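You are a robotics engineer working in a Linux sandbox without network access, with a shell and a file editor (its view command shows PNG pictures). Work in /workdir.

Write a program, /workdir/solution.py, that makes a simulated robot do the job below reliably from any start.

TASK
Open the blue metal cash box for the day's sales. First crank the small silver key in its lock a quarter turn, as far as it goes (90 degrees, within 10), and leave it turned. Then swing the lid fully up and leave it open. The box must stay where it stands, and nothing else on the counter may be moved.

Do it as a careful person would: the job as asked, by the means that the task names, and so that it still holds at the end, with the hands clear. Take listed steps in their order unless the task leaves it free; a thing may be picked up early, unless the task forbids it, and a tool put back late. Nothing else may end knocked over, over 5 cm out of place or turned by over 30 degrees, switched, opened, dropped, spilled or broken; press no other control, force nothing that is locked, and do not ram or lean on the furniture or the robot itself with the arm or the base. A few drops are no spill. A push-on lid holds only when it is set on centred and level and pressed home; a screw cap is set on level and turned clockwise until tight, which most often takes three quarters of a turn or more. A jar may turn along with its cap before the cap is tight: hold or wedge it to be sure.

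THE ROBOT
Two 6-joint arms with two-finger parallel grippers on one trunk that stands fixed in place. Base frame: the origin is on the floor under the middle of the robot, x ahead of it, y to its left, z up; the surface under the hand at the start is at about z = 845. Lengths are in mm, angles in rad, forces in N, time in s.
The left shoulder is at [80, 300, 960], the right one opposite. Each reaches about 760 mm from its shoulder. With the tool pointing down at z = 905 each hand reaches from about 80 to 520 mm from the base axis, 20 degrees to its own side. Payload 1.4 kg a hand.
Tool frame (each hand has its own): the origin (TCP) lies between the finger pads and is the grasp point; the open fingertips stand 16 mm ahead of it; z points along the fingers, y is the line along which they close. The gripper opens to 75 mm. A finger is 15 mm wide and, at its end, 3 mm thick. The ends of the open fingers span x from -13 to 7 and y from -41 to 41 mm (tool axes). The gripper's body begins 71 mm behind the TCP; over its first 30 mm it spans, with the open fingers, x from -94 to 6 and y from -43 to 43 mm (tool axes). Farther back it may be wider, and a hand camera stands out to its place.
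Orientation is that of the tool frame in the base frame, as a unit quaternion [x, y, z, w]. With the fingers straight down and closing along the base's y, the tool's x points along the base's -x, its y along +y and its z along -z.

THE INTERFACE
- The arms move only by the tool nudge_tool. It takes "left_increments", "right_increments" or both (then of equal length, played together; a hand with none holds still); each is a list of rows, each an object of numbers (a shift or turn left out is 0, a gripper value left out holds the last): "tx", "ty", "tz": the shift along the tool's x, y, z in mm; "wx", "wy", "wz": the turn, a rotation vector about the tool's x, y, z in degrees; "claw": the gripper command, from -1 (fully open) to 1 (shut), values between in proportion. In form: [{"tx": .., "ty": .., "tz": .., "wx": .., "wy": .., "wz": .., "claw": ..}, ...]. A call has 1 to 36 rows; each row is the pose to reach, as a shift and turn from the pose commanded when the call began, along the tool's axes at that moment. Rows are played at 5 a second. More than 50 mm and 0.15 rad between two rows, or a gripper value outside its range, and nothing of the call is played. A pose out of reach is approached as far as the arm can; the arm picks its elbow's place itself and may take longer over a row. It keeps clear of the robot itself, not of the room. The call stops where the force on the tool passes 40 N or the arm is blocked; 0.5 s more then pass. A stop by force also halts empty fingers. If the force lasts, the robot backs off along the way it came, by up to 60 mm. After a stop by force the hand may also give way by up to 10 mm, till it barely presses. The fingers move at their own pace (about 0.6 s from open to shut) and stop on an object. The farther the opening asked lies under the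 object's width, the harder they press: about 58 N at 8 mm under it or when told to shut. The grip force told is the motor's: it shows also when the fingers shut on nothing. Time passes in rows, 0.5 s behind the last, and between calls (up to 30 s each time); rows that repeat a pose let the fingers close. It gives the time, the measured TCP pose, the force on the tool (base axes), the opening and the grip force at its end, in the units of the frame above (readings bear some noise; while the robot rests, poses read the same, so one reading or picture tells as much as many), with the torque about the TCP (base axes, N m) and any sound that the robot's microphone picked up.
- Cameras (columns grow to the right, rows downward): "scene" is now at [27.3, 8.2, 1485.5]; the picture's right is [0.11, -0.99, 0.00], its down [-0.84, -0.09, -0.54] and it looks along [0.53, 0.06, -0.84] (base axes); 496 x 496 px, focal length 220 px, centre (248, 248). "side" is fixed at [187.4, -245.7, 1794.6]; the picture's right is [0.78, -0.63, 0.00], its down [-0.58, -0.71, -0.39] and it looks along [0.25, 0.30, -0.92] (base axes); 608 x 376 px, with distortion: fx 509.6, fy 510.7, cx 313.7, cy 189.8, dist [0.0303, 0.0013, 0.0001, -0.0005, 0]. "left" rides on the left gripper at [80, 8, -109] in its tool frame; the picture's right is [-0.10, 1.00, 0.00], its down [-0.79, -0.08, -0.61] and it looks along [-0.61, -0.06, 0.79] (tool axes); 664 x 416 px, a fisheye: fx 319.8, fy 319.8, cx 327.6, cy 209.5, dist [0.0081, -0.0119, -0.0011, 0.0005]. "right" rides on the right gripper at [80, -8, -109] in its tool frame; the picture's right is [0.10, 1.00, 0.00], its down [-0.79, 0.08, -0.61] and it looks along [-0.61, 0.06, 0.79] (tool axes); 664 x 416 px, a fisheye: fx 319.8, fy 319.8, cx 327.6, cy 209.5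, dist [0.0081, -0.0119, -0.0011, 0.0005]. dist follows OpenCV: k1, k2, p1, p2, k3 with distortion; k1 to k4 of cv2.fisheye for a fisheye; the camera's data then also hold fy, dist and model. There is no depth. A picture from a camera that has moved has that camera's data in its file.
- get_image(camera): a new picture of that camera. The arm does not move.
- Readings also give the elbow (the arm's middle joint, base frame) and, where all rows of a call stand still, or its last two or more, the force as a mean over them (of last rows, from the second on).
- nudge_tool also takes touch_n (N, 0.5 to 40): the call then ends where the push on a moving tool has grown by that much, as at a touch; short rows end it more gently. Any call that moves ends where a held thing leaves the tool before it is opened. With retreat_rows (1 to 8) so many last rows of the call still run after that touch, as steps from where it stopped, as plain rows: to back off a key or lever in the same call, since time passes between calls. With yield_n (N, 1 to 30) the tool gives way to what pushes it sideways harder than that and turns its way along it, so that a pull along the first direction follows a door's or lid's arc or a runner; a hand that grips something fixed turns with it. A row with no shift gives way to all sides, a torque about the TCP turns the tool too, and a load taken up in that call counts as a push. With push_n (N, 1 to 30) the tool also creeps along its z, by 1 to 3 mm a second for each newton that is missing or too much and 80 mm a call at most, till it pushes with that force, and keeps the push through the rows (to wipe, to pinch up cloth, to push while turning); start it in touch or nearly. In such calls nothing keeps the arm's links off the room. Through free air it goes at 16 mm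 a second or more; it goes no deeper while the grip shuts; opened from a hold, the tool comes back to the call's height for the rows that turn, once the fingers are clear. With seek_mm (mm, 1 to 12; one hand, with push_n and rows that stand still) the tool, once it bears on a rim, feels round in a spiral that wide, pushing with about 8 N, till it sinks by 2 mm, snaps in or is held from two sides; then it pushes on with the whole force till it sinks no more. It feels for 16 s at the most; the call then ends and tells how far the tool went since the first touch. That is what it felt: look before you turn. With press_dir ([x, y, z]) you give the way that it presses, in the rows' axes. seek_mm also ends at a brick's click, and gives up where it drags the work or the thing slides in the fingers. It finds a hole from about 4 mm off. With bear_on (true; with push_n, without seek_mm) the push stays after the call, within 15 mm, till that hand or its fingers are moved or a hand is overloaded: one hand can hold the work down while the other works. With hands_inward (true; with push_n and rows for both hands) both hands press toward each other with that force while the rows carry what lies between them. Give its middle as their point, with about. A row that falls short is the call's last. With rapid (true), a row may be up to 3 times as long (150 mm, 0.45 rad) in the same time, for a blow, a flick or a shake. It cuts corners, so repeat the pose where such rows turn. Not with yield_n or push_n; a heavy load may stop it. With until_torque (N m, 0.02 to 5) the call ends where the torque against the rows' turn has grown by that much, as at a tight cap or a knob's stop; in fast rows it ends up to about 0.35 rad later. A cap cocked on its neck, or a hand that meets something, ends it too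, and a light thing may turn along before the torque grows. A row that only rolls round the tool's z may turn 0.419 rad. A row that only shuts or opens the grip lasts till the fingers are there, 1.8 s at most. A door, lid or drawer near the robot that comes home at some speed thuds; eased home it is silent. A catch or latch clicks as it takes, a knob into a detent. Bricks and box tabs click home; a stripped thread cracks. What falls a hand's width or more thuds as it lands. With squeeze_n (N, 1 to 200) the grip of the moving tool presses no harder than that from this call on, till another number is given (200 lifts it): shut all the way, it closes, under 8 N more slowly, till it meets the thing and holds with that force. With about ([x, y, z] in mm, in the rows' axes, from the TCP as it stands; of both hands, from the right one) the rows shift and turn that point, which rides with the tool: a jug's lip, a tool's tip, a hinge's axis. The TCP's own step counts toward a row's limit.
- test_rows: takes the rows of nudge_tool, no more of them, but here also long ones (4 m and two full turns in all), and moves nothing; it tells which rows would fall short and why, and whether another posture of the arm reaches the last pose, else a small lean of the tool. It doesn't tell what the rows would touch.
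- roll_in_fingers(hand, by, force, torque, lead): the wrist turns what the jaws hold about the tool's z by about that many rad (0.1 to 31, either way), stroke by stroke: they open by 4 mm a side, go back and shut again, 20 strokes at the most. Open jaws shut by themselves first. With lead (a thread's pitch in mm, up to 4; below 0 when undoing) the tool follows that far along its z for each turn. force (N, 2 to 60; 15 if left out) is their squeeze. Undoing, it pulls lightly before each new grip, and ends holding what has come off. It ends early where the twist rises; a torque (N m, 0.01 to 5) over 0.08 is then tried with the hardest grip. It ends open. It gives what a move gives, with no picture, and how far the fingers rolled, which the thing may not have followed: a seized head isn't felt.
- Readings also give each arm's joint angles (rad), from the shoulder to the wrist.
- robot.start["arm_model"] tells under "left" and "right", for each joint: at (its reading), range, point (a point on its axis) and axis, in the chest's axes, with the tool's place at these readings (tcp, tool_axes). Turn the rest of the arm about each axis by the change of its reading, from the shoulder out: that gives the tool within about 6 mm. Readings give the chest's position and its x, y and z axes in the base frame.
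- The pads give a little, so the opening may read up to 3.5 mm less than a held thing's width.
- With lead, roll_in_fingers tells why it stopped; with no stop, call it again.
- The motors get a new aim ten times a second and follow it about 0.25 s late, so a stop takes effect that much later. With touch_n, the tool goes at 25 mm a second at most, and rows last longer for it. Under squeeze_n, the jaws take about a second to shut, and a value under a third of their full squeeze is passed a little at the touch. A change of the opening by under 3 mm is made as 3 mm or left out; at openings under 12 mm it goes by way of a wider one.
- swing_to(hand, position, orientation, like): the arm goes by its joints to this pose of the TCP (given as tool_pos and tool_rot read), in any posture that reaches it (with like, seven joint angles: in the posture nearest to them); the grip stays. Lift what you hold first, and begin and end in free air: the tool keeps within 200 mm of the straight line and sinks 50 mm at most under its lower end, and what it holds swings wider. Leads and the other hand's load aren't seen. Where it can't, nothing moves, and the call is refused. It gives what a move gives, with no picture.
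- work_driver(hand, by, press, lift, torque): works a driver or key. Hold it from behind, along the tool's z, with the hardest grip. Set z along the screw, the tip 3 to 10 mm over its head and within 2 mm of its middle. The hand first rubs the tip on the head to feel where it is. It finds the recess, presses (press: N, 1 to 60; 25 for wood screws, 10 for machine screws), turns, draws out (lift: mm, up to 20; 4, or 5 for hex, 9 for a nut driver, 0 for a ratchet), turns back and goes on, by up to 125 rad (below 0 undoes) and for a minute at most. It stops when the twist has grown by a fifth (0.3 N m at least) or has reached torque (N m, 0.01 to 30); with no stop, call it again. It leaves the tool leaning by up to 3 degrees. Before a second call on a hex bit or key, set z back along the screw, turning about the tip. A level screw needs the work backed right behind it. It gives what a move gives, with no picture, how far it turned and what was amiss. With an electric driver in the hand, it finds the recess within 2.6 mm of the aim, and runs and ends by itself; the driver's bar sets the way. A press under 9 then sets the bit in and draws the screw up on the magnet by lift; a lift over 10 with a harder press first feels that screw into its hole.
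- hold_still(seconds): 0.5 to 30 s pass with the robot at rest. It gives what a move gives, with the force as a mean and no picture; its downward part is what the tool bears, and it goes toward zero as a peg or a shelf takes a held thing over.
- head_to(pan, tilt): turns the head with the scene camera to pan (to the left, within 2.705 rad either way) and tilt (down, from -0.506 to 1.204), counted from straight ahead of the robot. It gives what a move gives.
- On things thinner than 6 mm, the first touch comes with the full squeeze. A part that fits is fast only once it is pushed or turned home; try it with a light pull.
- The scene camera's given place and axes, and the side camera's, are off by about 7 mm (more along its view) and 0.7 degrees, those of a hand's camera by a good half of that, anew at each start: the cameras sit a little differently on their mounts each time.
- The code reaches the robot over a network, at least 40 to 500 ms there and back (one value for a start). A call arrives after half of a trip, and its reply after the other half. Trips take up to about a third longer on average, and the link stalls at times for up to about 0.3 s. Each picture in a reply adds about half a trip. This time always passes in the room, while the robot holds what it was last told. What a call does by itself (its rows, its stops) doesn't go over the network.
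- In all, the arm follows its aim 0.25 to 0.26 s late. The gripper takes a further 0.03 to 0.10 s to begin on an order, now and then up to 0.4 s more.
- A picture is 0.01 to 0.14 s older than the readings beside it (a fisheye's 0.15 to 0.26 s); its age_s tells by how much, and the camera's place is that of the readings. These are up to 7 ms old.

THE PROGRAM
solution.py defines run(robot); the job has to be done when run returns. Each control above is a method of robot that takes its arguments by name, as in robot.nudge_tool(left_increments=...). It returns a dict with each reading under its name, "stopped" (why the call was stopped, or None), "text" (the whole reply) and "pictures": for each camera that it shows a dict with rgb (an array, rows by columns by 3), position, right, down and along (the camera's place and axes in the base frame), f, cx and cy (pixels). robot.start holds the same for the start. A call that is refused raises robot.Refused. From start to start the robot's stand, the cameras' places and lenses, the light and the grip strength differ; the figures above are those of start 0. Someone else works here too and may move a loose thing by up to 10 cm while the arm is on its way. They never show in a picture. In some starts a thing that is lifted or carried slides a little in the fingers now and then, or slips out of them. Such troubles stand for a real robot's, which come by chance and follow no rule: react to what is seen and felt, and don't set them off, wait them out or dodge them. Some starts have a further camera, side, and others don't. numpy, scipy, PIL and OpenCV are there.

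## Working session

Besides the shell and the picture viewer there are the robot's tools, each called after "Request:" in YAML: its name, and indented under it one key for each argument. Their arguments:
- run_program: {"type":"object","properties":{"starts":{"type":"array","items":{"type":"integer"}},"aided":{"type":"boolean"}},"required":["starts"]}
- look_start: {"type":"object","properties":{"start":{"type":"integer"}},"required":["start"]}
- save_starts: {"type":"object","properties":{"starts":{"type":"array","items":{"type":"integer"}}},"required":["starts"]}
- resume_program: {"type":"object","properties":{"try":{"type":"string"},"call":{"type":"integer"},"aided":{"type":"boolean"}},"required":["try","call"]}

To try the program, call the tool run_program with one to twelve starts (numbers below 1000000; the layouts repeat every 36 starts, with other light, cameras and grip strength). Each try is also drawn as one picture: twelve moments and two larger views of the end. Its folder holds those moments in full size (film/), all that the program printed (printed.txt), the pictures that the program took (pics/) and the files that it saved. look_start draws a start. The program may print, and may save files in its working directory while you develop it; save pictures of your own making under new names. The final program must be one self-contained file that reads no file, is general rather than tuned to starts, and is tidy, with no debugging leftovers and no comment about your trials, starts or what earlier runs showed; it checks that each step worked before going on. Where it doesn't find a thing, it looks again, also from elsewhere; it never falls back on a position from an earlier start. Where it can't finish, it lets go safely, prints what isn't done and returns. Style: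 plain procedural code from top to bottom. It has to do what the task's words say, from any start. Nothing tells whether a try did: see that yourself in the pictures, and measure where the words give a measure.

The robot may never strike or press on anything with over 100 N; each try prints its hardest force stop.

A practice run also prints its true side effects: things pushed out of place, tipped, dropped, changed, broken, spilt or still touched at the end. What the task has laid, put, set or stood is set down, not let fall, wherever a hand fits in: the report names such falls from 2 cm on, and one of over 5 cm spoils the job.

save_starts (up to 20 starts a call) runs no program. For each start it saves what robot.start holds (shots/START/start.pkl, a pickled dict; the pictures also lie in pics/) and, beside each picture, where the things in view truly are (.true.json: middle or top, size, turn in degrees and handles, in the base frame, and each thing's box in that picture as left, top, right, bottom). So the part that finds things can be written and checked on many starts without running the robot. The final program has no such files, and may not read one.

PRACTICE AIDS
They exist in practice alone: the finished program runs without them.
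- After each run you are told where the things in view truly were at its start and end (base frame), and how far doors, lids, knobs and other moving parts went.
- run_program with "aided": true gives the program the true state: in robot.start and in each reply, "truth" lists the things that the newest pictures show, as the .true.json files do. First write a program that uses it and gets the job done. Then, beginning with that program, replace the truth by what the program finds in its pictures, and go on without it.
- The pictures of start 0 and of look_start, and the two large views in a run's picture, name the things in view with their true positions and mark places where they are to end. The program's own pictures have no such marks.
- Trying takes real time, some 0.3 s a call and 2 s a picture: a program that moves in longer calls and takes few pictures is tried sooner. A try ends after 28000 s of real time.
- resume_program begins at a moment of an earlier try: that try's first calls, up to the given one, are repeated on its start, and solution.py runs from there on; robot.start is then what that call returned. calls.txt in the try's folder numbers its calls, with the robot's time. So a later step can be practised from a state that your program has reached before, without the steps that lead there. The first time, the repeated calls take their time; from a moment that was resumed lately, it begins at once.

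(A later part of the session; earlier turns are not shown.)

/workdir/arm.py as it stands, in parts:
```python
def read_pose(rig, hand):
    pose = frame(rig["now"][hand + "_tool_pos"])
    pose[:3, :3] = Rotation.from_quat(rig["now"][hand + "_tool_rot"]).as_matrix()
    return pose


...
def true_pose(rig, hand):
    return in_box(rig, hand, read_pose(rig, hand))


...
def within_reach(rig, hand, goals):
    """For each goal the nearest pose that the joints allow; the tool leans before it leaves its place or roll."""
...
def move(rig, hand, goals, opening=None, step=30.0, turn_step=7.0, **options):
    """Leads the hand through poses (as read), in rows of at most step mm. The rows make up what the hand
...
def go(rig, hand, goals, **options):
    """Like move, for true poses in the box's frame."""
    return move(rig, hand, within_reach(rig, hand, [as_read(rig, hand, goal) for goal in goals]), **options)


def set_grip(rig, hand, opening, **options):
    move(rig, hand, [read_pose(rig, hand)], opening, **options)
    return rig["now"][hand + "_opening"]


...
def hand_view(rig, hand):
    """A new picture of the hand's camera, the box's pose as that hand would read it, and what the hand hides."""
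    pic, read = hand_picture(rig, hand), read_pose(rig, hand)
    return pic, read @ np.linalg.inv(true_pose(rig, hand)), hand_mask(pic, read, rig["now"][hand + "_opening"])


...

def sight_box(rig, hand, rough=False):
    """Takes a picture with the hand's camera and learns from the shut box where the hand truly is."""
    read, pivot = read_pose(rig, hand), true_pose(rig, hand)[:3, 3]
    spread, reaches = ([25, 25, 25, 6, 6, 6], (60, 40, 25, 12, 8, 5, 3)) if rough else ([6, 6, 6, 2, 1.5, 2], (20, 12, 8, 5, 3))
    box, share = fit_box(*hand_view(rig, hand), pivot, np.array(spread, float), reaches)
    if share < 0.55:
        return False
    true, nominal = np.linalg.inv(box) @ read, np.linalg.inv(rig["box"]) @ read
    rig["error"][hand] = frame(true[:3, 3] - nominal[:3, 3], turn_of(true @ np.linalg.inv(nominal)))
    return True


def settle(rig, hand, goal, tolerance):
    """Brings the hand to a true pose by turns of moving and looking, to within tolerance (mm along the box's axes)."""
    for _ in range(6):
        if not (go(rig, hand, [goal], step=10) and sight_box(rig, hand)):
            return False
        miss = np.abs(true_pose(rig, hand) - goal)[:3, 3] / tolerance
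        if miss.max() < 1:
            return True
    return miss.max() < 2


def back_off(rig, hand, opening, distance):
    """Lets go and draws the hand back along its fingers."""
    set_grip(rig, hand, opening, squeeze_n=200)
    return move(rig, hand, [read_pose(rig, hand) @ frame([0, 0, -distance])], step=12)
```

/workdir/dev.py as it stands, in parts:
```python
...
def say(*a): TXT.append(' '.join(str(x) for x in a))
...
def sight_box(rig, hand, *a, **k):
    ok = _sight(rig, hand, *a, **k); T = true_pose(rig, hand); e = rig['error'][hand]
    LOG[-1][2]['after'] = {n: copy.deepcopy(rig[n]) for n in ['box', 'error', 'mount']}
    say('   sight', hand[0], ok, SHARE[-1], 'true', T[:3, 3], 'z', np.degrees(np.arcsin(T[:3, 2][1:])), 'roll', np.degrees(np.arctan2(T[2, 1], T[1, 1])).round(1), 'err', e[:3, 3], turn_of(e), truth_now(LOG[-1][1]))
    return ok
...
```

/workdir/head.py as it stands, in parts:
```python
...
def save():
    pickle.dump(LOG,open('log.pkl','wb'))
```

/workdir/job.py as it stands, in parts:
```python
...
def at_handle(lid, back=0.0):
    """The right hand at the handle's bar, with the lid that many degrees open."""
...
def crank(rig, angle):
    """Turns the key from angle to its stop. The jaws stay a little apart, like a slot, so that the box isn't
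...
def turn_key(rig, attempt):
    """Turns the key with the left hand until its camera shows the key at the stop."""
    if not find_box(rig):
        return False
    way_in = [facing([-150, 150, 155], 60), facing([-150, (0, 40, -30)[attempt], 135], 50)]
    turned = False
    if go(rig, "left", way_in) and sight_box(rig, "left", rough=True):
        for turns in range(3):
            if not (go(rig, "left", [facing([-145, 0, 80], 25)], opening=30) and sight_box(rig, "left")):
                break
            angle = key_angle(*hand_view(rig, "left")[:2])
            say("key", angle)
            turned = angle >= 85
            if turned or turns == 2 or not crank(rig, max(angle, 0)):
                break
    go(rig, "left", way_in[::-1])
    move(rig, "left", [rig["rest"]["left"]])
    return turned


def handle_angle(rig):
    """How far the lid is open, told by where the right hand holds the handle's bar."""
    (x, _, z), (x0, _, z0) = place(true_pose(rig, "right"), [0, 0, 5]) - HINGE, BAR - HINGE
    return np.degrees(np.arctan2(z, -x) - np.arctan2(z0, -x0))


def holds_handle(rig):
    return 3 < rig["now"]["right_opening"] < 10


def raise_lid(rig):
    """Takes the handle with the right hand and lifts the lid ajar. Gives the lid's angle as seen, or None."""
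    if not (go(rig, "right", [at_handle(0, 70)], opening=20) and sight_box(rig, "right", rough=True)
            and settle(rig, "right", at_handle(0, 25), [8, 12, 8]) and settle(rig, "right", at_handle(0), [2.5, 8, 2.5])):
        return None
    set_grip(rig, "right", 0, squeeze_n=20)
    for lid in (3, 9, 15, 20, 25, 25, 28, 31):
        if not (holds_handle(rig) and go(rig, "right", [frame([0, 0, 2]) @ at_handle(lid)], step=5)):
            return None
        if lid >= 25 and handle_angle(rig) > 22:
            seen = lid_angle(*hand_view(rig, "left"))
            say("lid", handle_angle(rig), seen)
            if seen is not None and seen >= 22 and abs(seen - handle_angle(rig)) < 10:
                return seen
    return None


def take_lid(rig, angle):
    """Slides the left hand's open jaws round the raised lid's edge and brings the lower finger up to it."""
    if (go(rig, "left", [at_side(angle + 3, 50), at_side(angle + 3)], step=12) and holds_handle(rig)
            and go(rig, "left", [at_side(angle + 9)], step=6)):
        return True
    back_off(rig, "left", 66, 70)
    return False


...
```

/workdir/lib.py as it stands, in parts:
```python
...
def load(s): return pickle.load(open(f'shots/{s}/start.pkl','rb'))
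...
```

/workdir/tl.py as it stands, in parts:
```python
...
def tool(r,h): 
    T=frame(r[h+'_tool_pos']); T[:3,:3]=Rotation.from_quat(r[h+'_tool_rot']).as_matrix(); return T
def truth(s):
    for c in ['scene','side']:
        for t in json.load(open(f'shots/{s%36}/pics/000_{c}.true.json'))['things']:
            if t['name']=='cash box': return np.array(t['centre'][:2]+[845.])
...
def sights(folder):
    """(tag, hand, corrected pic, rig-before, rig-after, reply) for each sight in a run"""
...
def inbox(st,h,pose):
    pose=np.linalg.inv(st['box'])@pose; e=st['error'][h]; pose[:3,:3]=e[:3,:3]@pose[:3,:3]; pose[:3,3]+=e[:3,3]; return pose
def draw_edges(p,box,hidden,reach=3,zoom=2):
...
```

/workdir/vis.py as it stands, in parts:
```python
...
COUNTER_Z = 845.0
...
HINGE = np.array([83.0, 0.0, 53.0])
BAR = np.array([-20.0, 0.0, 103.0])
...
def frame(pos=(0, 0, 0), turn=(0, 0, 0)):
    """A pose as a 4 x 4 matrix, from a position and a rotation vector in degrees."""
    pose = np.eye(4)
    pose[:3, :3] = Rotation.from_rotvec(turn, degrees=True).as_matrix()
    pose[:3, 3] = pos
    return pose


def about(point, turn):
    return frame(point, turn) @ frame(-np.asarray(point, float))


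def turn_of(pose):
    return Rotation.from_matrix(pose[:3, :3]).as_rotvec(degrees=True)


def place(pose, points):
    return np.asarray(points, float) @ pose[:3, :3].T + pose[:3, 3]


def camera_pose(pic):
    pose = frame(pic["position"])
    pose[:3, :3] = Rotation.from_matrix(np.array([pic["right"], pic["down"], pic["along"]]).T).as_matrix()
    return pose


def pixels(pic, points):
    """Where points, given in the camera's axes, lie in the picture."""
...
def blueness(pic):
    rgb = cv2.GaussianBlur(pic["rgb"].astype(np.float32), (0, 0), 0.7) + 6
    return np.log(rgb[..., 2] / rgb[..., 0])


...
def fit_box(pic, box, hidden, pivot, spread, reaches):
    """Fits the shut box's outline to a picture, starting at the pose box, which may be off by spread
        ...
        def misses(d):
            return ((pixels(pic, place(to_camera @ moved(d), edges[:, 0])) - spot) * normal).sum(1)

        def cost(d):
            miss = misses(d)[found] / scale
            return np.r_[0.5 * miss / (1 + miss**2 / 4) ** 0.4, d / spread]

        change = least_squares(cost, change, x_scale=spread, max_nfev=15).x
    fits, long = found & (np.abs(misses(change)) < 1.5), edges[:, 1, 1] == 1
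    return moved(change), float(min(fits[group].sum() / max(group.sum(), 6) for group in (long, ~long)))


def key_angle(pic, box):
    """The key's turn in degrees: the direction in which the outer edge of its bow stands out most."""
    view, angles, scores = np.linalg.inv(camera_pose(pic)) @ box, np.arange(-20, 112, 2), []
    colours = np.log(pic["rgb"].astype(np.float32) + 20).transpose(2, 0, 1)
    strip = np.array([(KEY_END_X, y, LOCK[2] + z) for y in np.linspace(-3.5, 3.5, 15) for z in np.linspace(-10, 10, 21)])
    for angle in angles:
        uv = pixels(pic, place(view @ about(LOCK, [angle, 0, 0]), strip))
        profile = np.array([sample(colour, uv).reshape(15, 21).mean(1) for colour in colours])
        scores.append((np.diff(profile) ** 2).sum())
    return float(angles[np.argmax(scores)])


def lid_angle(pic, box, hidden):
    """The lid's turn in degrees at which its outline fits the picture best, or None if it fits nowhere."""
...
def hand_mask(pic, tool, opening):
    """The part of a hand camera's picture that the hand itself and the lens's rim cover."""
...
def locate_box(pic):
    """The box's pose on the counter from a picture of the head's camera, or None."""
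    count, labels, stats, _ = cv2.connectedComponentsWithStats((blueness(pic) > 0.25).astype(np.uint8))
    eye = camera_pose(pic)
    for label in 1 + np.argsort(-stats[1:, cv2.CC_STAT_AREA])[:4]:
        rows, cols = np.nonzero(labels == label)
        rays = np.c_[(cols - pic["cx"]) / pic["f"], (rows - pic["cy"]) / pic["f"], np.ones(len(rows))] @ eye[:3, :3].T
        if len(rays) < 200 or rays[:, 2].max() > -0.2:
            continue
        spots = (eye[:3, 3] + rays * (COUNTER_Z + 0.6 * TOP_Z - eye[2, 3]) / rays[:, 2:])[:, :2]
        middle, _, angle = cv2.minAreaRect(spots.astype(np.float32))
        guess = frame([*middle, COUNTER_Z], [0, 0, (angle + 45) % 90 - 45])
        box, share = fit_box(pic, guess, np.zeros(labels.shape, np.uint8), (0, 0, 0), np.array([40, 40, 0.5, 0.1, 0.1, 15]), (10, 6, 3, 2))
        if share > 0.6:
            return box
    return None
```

```bash
cd /workdir && python - <<'E'
s=open('vis.py').read()
s=s.replace("""    return float(angles[np.argmax(scores)])


def lid_angle""","""    return float(angles[np.argmax(scores)]) if max(scores) > 0.035 else None


def lid_angle""")
s=s.replace('''"""The key's turn in degrees: the direction in which the outer edge of its bow stands out most."""''','''"""The key's turn in degrees, at which the outer edge of its bow stands out most, or None if it nowhere does."""''')
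s=s.replace("(np.abs(misses(change)) < 1.5)","(np.abs(misses(change)) < 2)")
open('vis.py','w').write(s)
s=open('arm.py').read()
a=s.index("def sight_box"); b=s.index("def settle")
s=s[:a]+'''def sight_box(rig, hand):
    """Takes a picture with the hand's camera and learns from the shut box where the hand truly is.
    It searches near the expected place and far round it, and keeps the near fit unless the other is clearly better."""
    read, pivot, view = read_pose(rig, hand), true_pose(rig, hand)[:3, 3], hand_view(rig, hand)
    near = fit_box(*view, pivot, np.array([6, 6, 6, 2, 1.5, 2]), (20, 12, 8, 5, 3))
    far = fit_box(*view, pivot, np.array([25, 25, 25, 6, 6, 6.0]), (60, 40, 25, 12, 8, 5, 3))
    box, share = far if far[1] > near[1] + 0.1 else near
    if share < 0.5:
        return False
    true, nominal = np.linalg.inv(box) @ read, np.linalg.inv(rig["box"]) @ read
    rig["error"][hand] = frame(true[:3, 3] - nominal[:3, 3], turn_of(true @ np.linalg.inv(nominal)))
    return True


'''+s[b:]
open('arm.py','w').write(s)
s=open('job.py').read()
s=s.replace(", rough=True","")
open('job.py','w').write(s)
s=open('dev.py').read()
s=s.replace("SHARE[-1], 'true'","SHARE[-2:], 'true'")
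open('dev.py','w').write(s)
E
cat > t.py <<'E'
from tl import *
import glob,sys
rng=np.random.default_rng(0)
FINE=(np.array([6,6,6,2,1.5,2.]),(20,12,8,5,3)); ROUGH=(np.array([25,25,25,6,6,6.]),(60,40,25,12,8,5,3))
n=bad=rej=0; lo=[]
for f in sorted(glob.glob('runs/009*')+glob.glob('runs/010*')):
    for s in sights(f):
        if not s['after']: continue
        h=s['hand']; read=tool(s['now'],h); hid=hand_mask(s['pic'],read,s['now'][h+'_opening'])
        T1=inbox(s['after'],h,read)
        if f.endswith('010_start1') and s['tag'][:2]=='41': T1[:3,3]+=[2,-33.8,1.6]
        if abs(T1[2,1])>0.3 and h=='left' and T1[0,3]<-100: continue
        for k in range(4):
            far=T1[2,3]>135
            T0=frame(rng.normal(size=3)*(15 if far else 7))@about(T1[:3,3],rng.normal(size=3)*(4 if far else 1.5))@T1
            out=[]
            for sp,re in (FINE,ROUGH):
                b,sh=fit_box(s['pic'],read@np.linalg.inv(T0),hid,T0[:3,3],sp,re)
                out.append((round(sh,2),(np.linalg.inv(b)@read)[:3,3]-T1[:3,3]))
            o=out[1] if out[1][0]>out[0][0]+0.1 else out[0]
            n+=1
            if o[0]<0.5: rej+=1
            elif max(abs(o[1]))>4: bad+=1
            else: lo.append(o[0]); continue
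            print(f[5:],s['tag'][:3],h[0],T1[:3,3],T0[:3,3]-T1[:3,3],*out[0],*out[1])
print(n,bad,rej,np.percentile(lo,[0,1,5,50])*100)
E
python t.py
```

```text
009_start0 47: r [-20.8   1.5 111.6] [-2.7 17.9 -2.3] 0.98 [-1.2  5.  -2.1] 0.98 [-0.1  0.2 -0.2]
010_start1 54: r [-36.6  -3.  124.9] [-0.5  3.3 -0.4] 0.79 [-0.6  4.4 -1.2] 0.8 [-0.1  3.9 -0.9]
010_start1 56: r [-21.2   1.7 107. ] [ 3.7 12.2 -5.9] 0.96 [-1.   6.1 -2.7] 0.98 [-0.2  1.  -0.4]
010_start2 60: r [-21.8   0.4 102.7] [-4.8 11.1 -1.5] 0.96 [-0.8  4.1 -1.7] 0.98 [-0.3  1.1 -0.5]
010_start2 64: r [-22.5  -1.4 112.2] [ 7.2 -5.4 11.7] 0.94 [ 1.6 -4.8  2.6] 0.98 [ 0.1 -0.7  0.3]
010_start3 50: r [-72.3 -13.9 173. ] [ 1.9 22.4  7.6] 0.59 [1.6 4.2 1.5] 0.59 [-0.3  0.7  0.1]
010_start3 50: r [-72.3 -13.9 173. ] [17.9 -0.9  1.2] 0.74 [16.4 -0.4  9.2] 0.67 [12.3 -1.3  7.2]
010_start3 56: r [-19.7   2.3 103.1] [11.6 11.2  6.1] 0.98 [-0.7  4.4 -1.9] 0.98 [-0.1  0.9 -0.4]
010_start3 58: r [-22.   -1.  105.8] [ 2.4 -9.  16.6] 0.86 [  3.  -10.4   5.5] 0.96 [ 0.1 -0.2  0.1]
272 9 0 [57.  69.5 82.1 97. ]
```

```bash
cd /workdir && python - <<'E'
s=open('job.py').read()
a=s.index("def handle_angle"); b=s.index("def take_lid")
s=s[:a]+'''def handle_angle(rig):
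    """How far the lid is open, told by where the right hand holds the handle's bar."""
    (x, _, z), (x0, _, z0) = place(true_pose(rig, "right"), [0, 0, 5]) - HINGE, BAR - HINGE
    return np.degrees(np.arctan2(z, -x) - np.arctan2(z0, -x0))


def holds_handle(rig):
    return 3 < rig["now"]["right_opening"] < 10


def raise_lid(rig):
    """Takes the handle with the right hand and lifts the lid ajar, aiming a little inside the handle's arc
    so that the trailing hand doesn't pull the box along. Gives the lid's angle as seen, or None."""
    if not (go(rig, "right", [at_handle(0, 70)], opening=20) and sight_box(rig, "right")
            and settle(rig, "right", at_handle(0, 25), [8, 12, 8]) and settle(rig, "right", at_handle(0), [3, 8, 3])):
        return None
    set_grip(rig, "right", 0, squeeze_n=20)
    held = true_pose(rig, "right")
    for lid in (3, 9, 15, 20, 25, 25, 28, 31):
        shift = place(about(HINGE, [0, lid, 0]), BAR + [2, 0, -1]) - BAR
        if not (holds_handle(rig) and go(rig, "right", [frame(shift) @ held], step=5)):
            return None
        if lid >= 25 and handle_angle(rig) > 22:
            seen = lid_angle(*hand_view(rig, "left"))
            say("lid", handle_angle(rig), seen)
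            if seen is not None and seen >= 22 and abs(seen - handle_angle(rig)) < 10:
                return seen
    return None


'''+s[b:]
s=s.replace("""            turned = angle >= 85
            if turned or turns == 2 or not crank(rig, max(angle, 0)):
""","""            turned = angle is not None and angle >= 85
            if turned or angle is None or turns == 2 or not crank(rig, max(angle, 0)):
""")
open('job.py','w').write(s)
s=open('arm.py').read()
s=s.replace("""    return move(rig, hand, [read_pose(rig, hand) @ frame([0, 0, -distance])], step=12)""","""    path = [read_pose(rig, hand) @ frame([0, 0, -distance * share]) for share in (0.4, 1)]
    return move(rig, hand, within_reach(rig, hand, path), step=12)""")
open('arm.py','w').write(s)
E
cat vis.py arm.py job.py dev.py > solution.py
cat > t2.py <<'E'
from tl import *
import vis
_f=vis.fit_box; SH=[]
def f(*a):
    r=_f(*a); SH.append(round(r[1],2)); return r
vis.fit_box=f
for s in range(36):
    st=pickle.load(open(f'shots/{s}/start.pkl','rb'))
    SH.clear(); b=vis.locate_box(st['pictures']['scene'])
    print(s,SH,None if b is None else (b[:3,3]-truth(s),turn_of(b)[2].round(1)),end=' | ')
E
python t2.py
```

```text
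0 [0.99] (array([ 0.4, -6.6, -0.7]), np.float64(-0.2)) | 1 [0.95] (array([-5. ,  6.5,  0.6]), np.float64(-1.1)) | 2 [0.98] (array([7.2, 3. , 0.1]), np.float64(-0.5)) | 3 [0.97] (array([13.1,  5.8, -0.5]), np.float64(-0.7)) | 4 [0.98] (array([ 9. , -0.3, -0.1]), np.float64(-0.6)) | 5 [0.94] (array([ 6.9, -3. ,  0.5]), np.float64(0.8)) | 6 [0.98] (array([5.9, 1.5, 0.6]), np.float64(-0.0)) | 7 [0.96] (array([-3.2, -5.2, -0.7]), np.float64(0.0)) | 8 [0.94] (array([ 2. , 11.5,  0.3]), np.float64(0.9)) | 9 [0.98] (array([ 3.4,  2.1, -0. ]), np.float64(-0.5)) | 10 [0.98] (array([2.7, 5.8, 0.3]), np.float64(1.0)) | 11 [0.94] (array([6.4, 5.4, 0.4]), np.float64(0.4)) | 12 [0.99] (array([-4.2,  3. ,  0.1]), np.float64(0.4)) | 13 [0.96] (array([-1.7, 14. , -0.2]), np.float64(0.3)) | 14 [0.98] (array([7.3, 3.3, 0.3]), np.float64(0.0)) | 15 [0.99] (array([ 1.9, -6.1, -0.6]), np.float64(0.7)) | 16 [0.97] (array([ 4.4,  8.1, -0.1]), np.float64(0.6)) | 17 [0.96] (array([18. ,  0.2,  0.3]), np.float64(0.0)) | 18 [1.0] (array([ 9.8, -5.1,  0.4]), np.float64(-0.8)) | 19 [0.98] (array([ 5.7, -7.6, -0.6]), np.float64(0.2)) | 20 [0.98] (array([-10.3,  -0.5,  -0.7]), np.float64(0.6)) | 21 [0.99] (array([ 3.5, -3.7,  0.4]), np.float64(-1.1)) | 22 [0.98] (array([ 4.1, 20.2,  0.6]), np.float64(0.3)) | 23 [0.98] (array([10.1, 16.2, -0.6]), np.float64(0.2)) | 24 [0.98] (array([23.6,  6. ,  0.2]), np.float64(0.5)) | 25 [0.97] (array([-0.9,  1.8, -0.3]), np.float64(-0.2)) | 26 [0.98] (array([-6.4,  8.2, -0.2]), np.float64(-0.9)) | 27 [0.94] (array([1.4, 3. , 0.7]), np.float64(-0.7)) | 28 [0.96] (array([11.1,  0.7, -0.7]), np.float64(0.3)) | 29 [0.59, 0.19] None | 30 [0.95] (array([13.7, -1.7,  0.4]), np.float64(-0.2)) | 31 [0.96] (array([ 2.3,  6.8, -0.6]), np.float64(0.8)) | 32 [0.98] (array([-5. ,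 -2.2, -0.5]), np.float64(0.4)) | 33 [0.96] (array([ 18.6, -10.2,   0.7]), np.float64(-0.2)) | 34 [0.97] (array([ 4.8,  5.2, -0.7]), np.float64(-0.4)) | 35 [0.98] (array([0.2, 9.7, 0.1]), np.float64(0.8)) | 
```

```bash
cd /workdir && python - <<'E'
from tl import *
import vis
from PIL import Image
st=pickle.load(open('shots/29/start.pkl','rb')); p=st['pictures']['scene']
_f=vis.fit_box; R=[]
def f(*a):
    r=_f(*a); R.append((a[1],r)); return r
vis.fit_box=f
vis.locate_box(p)
print(R[0][0][:3,3],R[0][1][0][:3,3],truth(29))
im=draw_edges(p,R[0][1][0],np.zeros((496,496),np.uint8),zoom=5)
u=pixels(p,place(np.linalg.inv(camera_pose(p)),[truth(29)]))[0]*5
u=u.astype(int)
b=cv2.resize(np.clip(blueness(p)*200+100,0,255).astype(np.uint8),None,fx=5,fy=5)
Image.fromarray(np.hstack([im[u[1]-300:u[1]+250,u[0]-350:u[0]+350],np.dstack([b]*3)[u[1]-300:u[1]+250,u[0]-350:u[0]+350]])).save('z.png')
E
```

```text
[536.4   2.1 845. ] [527.8  -0.3 845.5] [518.   0. 845.]
```

View /workdir/z.png

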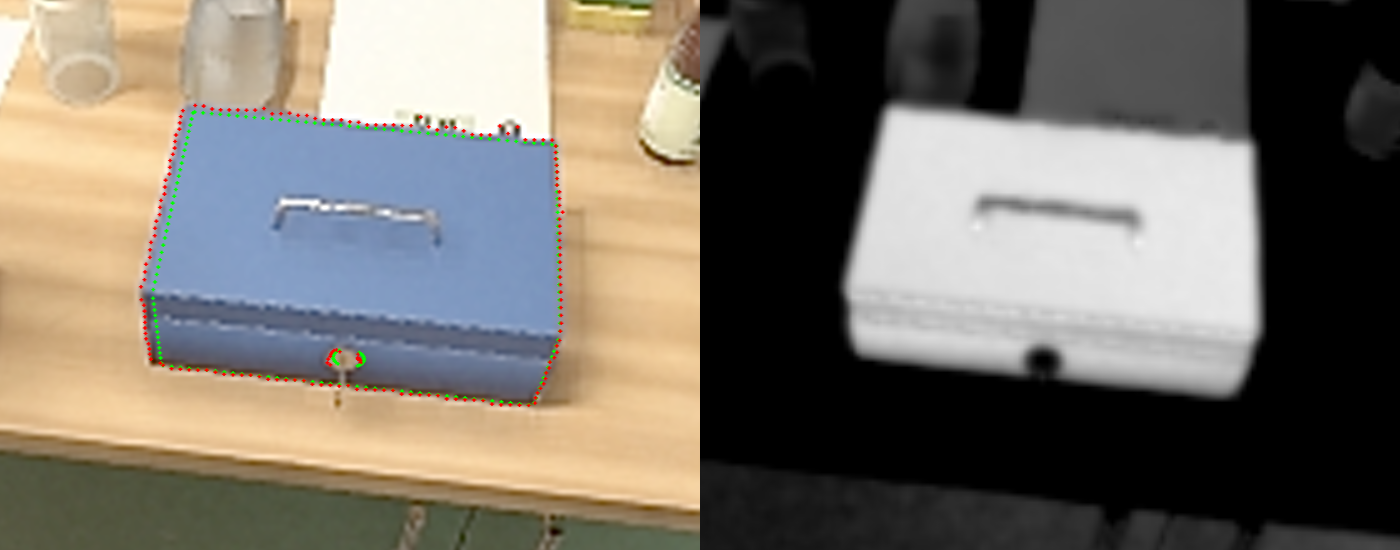

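```bash
cd /workdir && python - <<'E'
s=open('vis.py').read()
s=s.replace("np.array([40, 40, 0.5, 0.1, 0.1, 15]), (10, 6, 3, 2))\n        if share > 0.6:\n            return box\n","""np.array([40, 40, 10, 0.1, 0.1, 15]), (10, 6, 3, 2))
        if share > 0.6:
            ray = box[:3, 3] - eye[:3, 3]
            return frame(ray * (COUNTER_Z - box[2, 3]) / ray[2]) @ box
""")
open('vis.py','w').write(s)
E
cat vis.py arm.py job.py dev.py > solution.py; python t2.py | sed 's/array//g; s/np.float64//g'
```

```text
0 [0.99] (([-0.4, -6.6,  0. ]), (-0.3)) | 1 [0.98] (([-4.4,  5.3,  0. ]), (-1.0)) | 2 [0.98] (([7.3, 3. , 0. ]), (-0.5)) | 3 [0.99] (([12.6,  5.8,  0. ]), (-0.7)) | 4 [0.98] (([ 8.8, -0.3,  0. ]), (-0.6)) | 5 [0.98] (([ 7.4, -3.2,  0. ]), (0.8)) | 6 [0.96] (([6.4, 1.4, 0. ]), (0.3)) | 7 [0.96] (([-4.1, -4.9,  0. ]), (0.0)) | 8 [0.94] (([ 2.3, 11.5,  0. ]), (0.9)) | 9 [0.98] (([3.4, 2.1, 0. ]), (-0.5)) | 10 [0.98] (([3. , 5.7, 0. ]), (1.0)) | 11 [0.94] (([6.8, 5.4, 0. ]), (0.5)) | 12 [0.99] (([-4.,  3.,  0.]), (0.4)) | 13 [0.94] (([-1.9, 14. ,  0. ]), (0.3)) | 14 [0.98] (([7.6, 3.4, 0. ]), (0.1)) | 15 [0.96] (([ 0.9, -6. ,  0. ]), (0.4)) | 16 [0.99] (([4.3, 8.1, 0. ]), (0.6)) | 17 [0.98] (([18.4,  0.2,  0. ]), (0.1)) | 18 [1.0] (([10.2, -5.1,  0. ]), (-0.8)) | 19 [0.98] (([ 4.5, -6.5,  0. ]), (0.1)) | 20 [0.98] (([-11.7,  -0.2,   0. ]), (0.5)) | 21 [0.99] (([ 3.9, -3.7,  0. ]), (-1.0)) | 22 [0.98] (([ 4.7, 19.8,  0. ]), (0.2)) | 23 [0.98] (([ 8.5, 16.2,  0. ]), (0.1)) | 24 [0.98] (([23.7,  6. ,  0. ]), (0.5)) | 25 [0.99] (([-1.4,  1.7,  0. ]), (-0.2)) | 26 [0.98] (([-6.6,  8.3,  0. ]), (-0.9)) | 27 [0.96] (([2.1, 2.7, 0. ]), (-0.4)) | 28 [0.92] (([10.2,  0.7,  0. ]), (0.2)) | 29 [0.98] (([11.,  3.,  0.]), (-0.5)) | 30 [0.98] (([14.2, -1.7,  0. ]), (-0.2)) | 31 [0.97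] (([1.1, 7.4, 0. ]), (0.8)) | 32 [0.95] (([-6.7, -2.1,  0. ]), (0.2)) | 33 [0.95] (([ 19.4, -10.3,   0. ]), (-0.3)) | 34 [0.96] (([4. , 5.2, 0. ]), (-0.5)) | 35 [0.98] (([0.3, 9.7, 0. ]), (0.8)) | 
```

Request:
run_program:
  starts: [1,3,8,9]
  aided: true

```text
start 1: the program ran to its end; ended at 136 s after 103 calls; force stops 0; side effects: none; picture: runs/011_start1/film.png
truly, at the start (base frame, mm): cash box key middle [381.0, 0.0, 885.0], turned to -0.0 degrees (shut 0.0, open 90.0); cash box lid middle [468.0, 0.0, 920.0], turned to -0.0 degrees (shut 0.0, open 100.0); soy sauce bottle middle [630.0, -315.0, 942.0], turned -160.0 degrees; credit slip middle [650.0, 322.0, 846.0], its own corners [[585.0, 286.0, 845.0], [712.0, 282.0, 845.0], [715.0, 358.0, 845.0], [588.0, 362.0, 845.0]], 100% lying open; fish sauce bottle middle [640.0, -230.0, 930.0], turned -50.0 degrees; empty refill bottle middle [650.0, 225.0, 942.0], turned -90.0 degrees; coin middle [625.0, 440.0, 846.0], turned -90.0 degrees; soy sauce bottle middle [645.0, -400.0, 942.0], turned 70.0 degrees; soy sauce cap middle [630.0, -315.0, 1033.0], turned -160.0 degrees; fish sauce cap middle [640.0, -230.0, 1011.0], turned -50.0 degrees; kitchen scale tare button middle [619.0, -105.0, 864.0], slid to -0.0 (shut 0.0, open 2.0); refill bottle cap middle [650.0, 225.0, 1033.0], turned -90.0 degrees; soy sauce bottle middle [635.0, -480.0, 942.0], turned 25.0 degrees; coin middle [680.0, 400.0, 846.0], turned -40.0 degrees; soy sauce cap middle [645.0, -400.0, 1033.0], turned 70.0 degrees; cash box middle [468.0, 0.0, 873.0], turned -90.0 degrees
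truly, at the end (base frame, mm): cash box key middle [384.0, -7.0, 880.0], turned to 90.0 degrees (shut 0.0, open 90.0); cash box lid middle [590.0, 1.0, 976.0], turned to 100.0 degrees (shut 0.0, open 100.0); soy sauce cap middle [630.0, -315.0, 1033.0], turned -160.0 degrees; soy sauce bottle middle [630.0, -315.0, 942.0], turned -160.0 degrees; fish sauce cap middle [640.0, -230.0, 1011.0], turned -50.0 degrees; refill bottle cap middle [650.0, 225.0, 1033.0], turned -90.0 degrees; fish sauce bottle middle [640.0, -230.0, 930.0], turned -50.0 degrees; soy sauce cap middle [645.0, -400.0, 1033.0], turned 70.0 degrees; empty refill bottle middle [650.0, 225.0, 942.0], turned -90.0 degrees; soy sauce bottle middle [645.0, -400.0, 942.0], turned 70.0 degrees; credit slip middle [650.0, 322.0, 846.0], its own corners [[585.0, 286.0, 845.0], [712.0, 282.0, 845.0], [715.0, 358.0, 845.0], [588.0, 362.0, 845.0]], 100% lying open; soy sauce cap middle [635.0, -480.0, 1033.0], turned 25.0 degrees; soy sauce bottle middle [635.0, -480.0, 942.0], turned 25.0 degrees; coin middle [625.0, 440.0, 846.0], turned -90.0 degrees; kitchen scale tare button middle [619.0, -105.0, 864.0], slid to -0.0 (shut 0.0, open 2.0); cash box middle [470.0, -1.0, 873.0], turned -89.0 degrees
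truly, parts that move: cash box key turns from 0 (shut) to 90 (open) degrees: -0 at the start, -0 to 90 on the way, 90 at the end; cash box lid turns from 0 (shut) to 100 (open) degrees: -0 at the start, -0 to 100 on the way, 100 at the end; kitchen scale tare button slides from 0 (shut) to 2 (open) mm: -0 at the start, -0 to -0 on the way, -0 at the end
Done: the key is turned and the lid is open.

start 3: the program ran to its end; ended at 100 s after 74 calls; force stops 0; side effects: none; picture: runs/011_start3/film.png
truly, at the start (base frame, mm): cash box key middle [381.0, -50.0, 885.0], turned to -0.0 degrees (shut 0.0, open 90.0); cash box lid middle [468.0, -50.0, 920.0], turned to -0.0 degrees (shut 0.0, open 100.0); soy sauce bottle middle [630.0, -365.0, 942.0], turned -160.0 degrees; coin middle [625.0, 390.0, 846.0], turned -90.0 degrees; fish sauce bottle middle [640.0, -280.0, 930.0], turned -50.0 degrees; credit slip middle [650.0, 272.0, 846.0], its own corners [[585.0, 236.0, 845.0], [712.0, 232.0, 845.0], [715.0, 308.0, 845.0], [588.0, 312.0, 845.0]], 100% lying open; cash box middle [468.0, -50.0, 873.0], turned -90.0 degrees; kitchen scale tare button middle [619.0, -155.0, 864.0], slid to -0.0 (shut 0.0, open 2.0); fish sauce cap middle [640.0, -280.0, 1011.0], turned -50.0 degrees; empty refill bottle middle [650.0, 175.0, 942.0], turned -90.0 degrees; soy sauce cap middle [630.0, -365.0, 1033.0], turned -160.0 degrees; coin middle [680.0, 350.0, 846.0], turned -40.0 degrees; soy sauce bottle middle [645.0, -450.0, 942.0], turned 70.0 degrees; top counter drawer middle [589.0, 488.0, 731.0], slid to 0.0 (shut 0.0, open 475.0); refill bottle cap middle [650.0, 175.0, 1033.0], turned -90.0 degrees; soy sauce cap middle [645.0, -450.0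, 1033.0], turned 70.0 degrees
truly, at the end (base frame, mm): cash box key middle [385.0, -52.0, 880.0], turned to 90.0 degrees (shut 0.0, open 90.0); cash box lid middle [591.0, -51.0, 976.0], turned to 100.0 degrees (shut 0.0, open 100.0); soy sauce cap middle [630.0, -365.0, 1033.0], turned -160.0 degrees; fish sauce cap middle [640.0, -280.0, 1011.0], turned -50.0 degrees; soy sauce bottle middle [630.0, -365.0, 942.0], turned -160.0 degrees; fish sauce bottle middle [640.0, -280.0, 930.0], turned -50.0 degrees; refill bottle cap middle [650.0, 175.0, 1033.0], turned -90.0 degrees; coin middle [625.0, 390.0, 846.0], turned -90.0 degrees; empty refill bottle middle [650.0, 175.0, 942.0], turned -90.0 degrees; cash box middle [472.0, -49.0, 873.0], turned -91.0 degrees; soy sauce cap middle [645.0, -450.0, 1033.0], turned 70.0 degrees; credit slip middle [650.0, 272.0, 846.0], its own corners [[585.0, 236.0, 845.0], [712.0, 232.0, 845.0], [715.0, 308.0, 845.0], [588.0, 312.0, 845.0]], 100% lying open; kitchen scale tare button middle [619.0, -155.0, 864.0], slid to -0.0 (shut 0.0, open 2.0); soy sauce bottle middle [645.0, -450.0, 942.0], turned 70.0 degrees; coin middle [680.0, 350.0, 846.0], turned -40.0 degrees; soy sauce cap middle [635.0, -530.0, 1033.0], turned 25.0 degrees
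truly, parts that move: cash box key turns from 0 (shut) to 90 (open) degrees: -0 at the start, -0 to 90 on the way, 90 at the end; cash box lid turns from 0 (shut) to 100 (open) degrees: -0 at the start, -0 to 100 on the way, 100 at the end; kitchen scale tare button slides from 0 (shut) to 2 (open) mm: -0 at the start, -0 to -0 on the way, -0 at the end; top counter drawer slides from 0 (shut) to 475 (open) mm: 0 at the start, 0 to 0 on the way, 0 at the end
Done: the key is turned and the lid is open.

start 8: the program ran to its end; ended at 135 s after 76 calls; force stops 0; side effects: none; picture: runs/011_start8/film.png
truly, at the start (base frame, mm): cash box key middle [431.0, 0.0, 885.0], turned to -0.0 degrees (shut 0.0, open 90.0); cash box lid middle [518.0, 0.0, 920.0], turned to -0.0 degrees (shut 0.0, open 100.0); soy sauce bottle middle [680.0, -315.0, 942.0], turned -160.0 degrees; fish sauce bottle middle [690.0, -230.0, 930.0], turned -50.0 degrees; credit slip middle [700.0, 322.0, 846.0], its own corners [[635.0, 286.0, 845.0], [762.0, 282.0, 845.0], [765.0, 358.0, 845.0], [638.0, 362.0, 845.0]], 100% lying open; coin middle [675.0, 440.0, 846.0], turned -90.0 degrees; empty refill bottle middle [700.0, 225.0, 942.0], turned -90.0 degrees; soy sauce bottle middle [695.0, -400.0, 942.0], turned 70.0 degrees; soy sauce cap middle [680.0, -315.0, 1033.0], turned -160.0 degrees; cash box middle [518.0, 0.0, 873.0], turned -90.0 degrees; fish sauce cap middle [690.0, -230.0, 1011.0], turned -50.0 degrees; kitchen scale tare button middle [669.0, -105.0, 864.0], slid to -0.0 (shut 0.0, open 2.0); soy sauce bottle middle [685.0, -480.0, 942.0], turned 25.0 degrees; refill bottle cap middle [700.0, 225.0, 1033.0], turned -90.0 degrees; soy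 sauce cap middle [695.0, -400.0, 1033.0], turned 70.0 degrees; coin middle [730.0, 400.0, 846.0], turned -40.0 degrees
truly, at the end (base frame, mm): cash box key middle [434.0, -6.0, 880.0], turned to 90.0 degrees (shut 0.0, open 90.0); cash box lid middle [640.0, 1.0, 976.0], turned to 100.0 degrees (shut 0.0, open 100.0); soy sauce cap middle [680.0, -315.0, 1033.0], turned -160.0 degrees; soy sauce bottle middle [680.0, -315.0, 942.0], turned -160.0 degrees; fish sauce cap middle [690.0, -230.0, 1011.0], turned -50.0 degrees; refill bottle cap middle [700.0, 225.0, 1033.0], turned -90.0 degrees; fish sauce bottle middle [690.0, -230.0, 930.0], turned -50.0 degrees; empty refill bottle middle [700.0, 225.0, 942.0], turned -90.0 degrees; soy sauce cap middle [695.0, -400.0, 1033.0], turned 70.0 degrees; soy sauce bottle middle [695.0, -400.0, 942.0], turned 70.0 degrees; credit slip middle [700.0, 322.0, 846.0], its own corners [[635.0, 286.0, 845.0], [762.0, 282.0, 845.0], [765.0, 358.0, 845.0], [638.0, 362.0, 845.0]], 100% lying open; soy sauce cap middle [685.0, -480.0, 1033.0], turned 25.0 degrees; coin middle [675.0, 440.0, 846.0], turned -90.0 degrees; cash box middle [520.0, 0.0, 873.0], turned -89.0 degrees; soy sauce bottle middle [685.0, -480.0, 942.0], turned 25.0 degrees; kitchen scale tare button middle [669.0, -105.0, 864.0], slid to -0.0 (shut 0.0, open 2.0)
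truly, parts that move: cash box key turns from 0 (shut) to 90 (open) degrees: -0 at the start, -0 to 90 on the way, 90 at the end; cash box lid turns from 0 (shut) to 100 (open) degrees: -0 at the start, -0 to 100 on the way, 100 at the end; kitchen scale tare button slides from 0 (shut) to 2 (open) mm: -0 at the start, -0 to -0 on the way, -0 at the end; left counter cupboard door turns from 0 (shut) to 108 (open) degrees: 0 at the start, 0 to 0 on the way, 0 at the end
Done: the key is turned and the lid is open.

start 9: the program ran to its end; ended at 105 s after 78 calls; force stops 0; side effects: none; picture: runs/011_start9/film.png
truly, at the start (base frame, mm): cash box key middle [381.0, -50.0, 885.0], turned to -0.0 degrees (shut 0.0, open 90.0); cash box lid middle [468.0, -50.0, 920.0], turned to -0.0 degrees (shut 0.0, open 100.0); soy sauce bottle middle [630.0, -365.0, 942.0], turned -160.0 degrees; fish sauce bottle middle [640.0, -280.0, 930.0], turned -50.0 degrees; coin middle [625.0, 390.0, 846.0], turned -90.0 degrees; credit slip middle [650.0, 272.0, 846.0], its own corners [[585.0, 236.0, 845.0], [712.0, 232.0, 845.0], [715.0, 308.0, 845.0], [588.0, 312.0, 845.0]], 100% lying open; cash box middle [468.0, -50.0, 873.0], turned -90.0 degrees; kitchen scale tare button middle [619.0, -155.0, 864.0], slid to -0.0 (shut 0.0, open 2.0); fish sauce cap middle [640.0, -280.0, 1011.0], turned -50.0 degrees; empty refill bottle middle [650.0, 175.0, 942.0], turned -90.0 degrees; soy sauce cap middle [630.0, -365.0, 1033.0], turned -160.0 degrees; coin middle [680.0, 350.0, 846.0], turned -40.0 degrees; soy sauce bottle middle [645.0, -450.0, 942.0], turned 70.0 degrees; top counter drawer middle [589.0, 488.0, 731.0], slid to 0.0 (shut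 0.0, open 475.0); refill bottle cap middle [650.0, 175.0, 1033.0], turned -90.0 degrees; soy sauce cap middle [645.0, -450.0, 1033.0], turned 70.0 degrees
truly, at the end (base frame, mm): cash box key middle [382.0, -56.0, 880.0], turned to 90.0 degrees (shut 0.0, open 90.0); cash box lid middle [588.0, -49.0, 976.0], turned to 100.0 degrees (shut 0.0, open 100.0); soy sauce cap middle [630.0, -365.0, 1033.0], turned -160.0 degrees; fish sauce cap middle [640.0, -280.0, 1011.0], turned -50.0 degrees; soy sauce bottle middle [630.0, -365.0, 942.0], turned -160.0 degrees; fish sauce bottle middle [640.0, -280.0, 930.0], turned -50.0 degrees; refill bottle cap middle [650.0, 175.0, 1033.0], turned -90.0 degrees; coin middle [625.0, 390.0, 846.0], turned -90.0 degrees; soy sauce cap middle [645.0, -450.0, 1033.0], turned 70.0 degrees; empty refill bottle middle [650.0, 175.0, 942.0], turned -90.0 degrees; cash box middle [468.0, -50.0, 873.0], turned -90.0 degrees; credit slip middle [650.0, 272.0, 846.0], its own corners [[585.0, 236.0, 845.0], [712.0, 232.0, 845.0], [715.0, 308.0, 845.0], [588.0, 312.0, 845.0]], 100% lying open; soy sauce bottle middle [645.0, -450.0, 942.0], turned 70.0 degrees; kitchen scale tare button middle [619.0, -155.0, 864.0], slid to -0.0 (shut 0.0, open 2.0); coin middle [680.0, 350.0, 846.0], turned -40.0 degrees; soy sauce cap middle [635.0, -530.0, 1033.0], turned 25.0 degrees
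truly, parts that move: cash box key turns from 0 (shut) to 90 (open) degrees: -0 at the start, -0 to 90 on the way, 90 at the end; cash box lid turns from 0 (shut) to 100 (open) degrees: -0 at the start, -0 to 100 on the way, 100 at the end; kitchen scale tare button slides from 0 (shut) to 2 (open) mm: -0 at the start, -0 to -0 on the way, -0 at the end; top counter drawer slides from 0 (shut) to 475 (open) mm: 0 at the start, 0 to 0 on the way, 0 at the end
Done: the key is turned and the lid is open.
```

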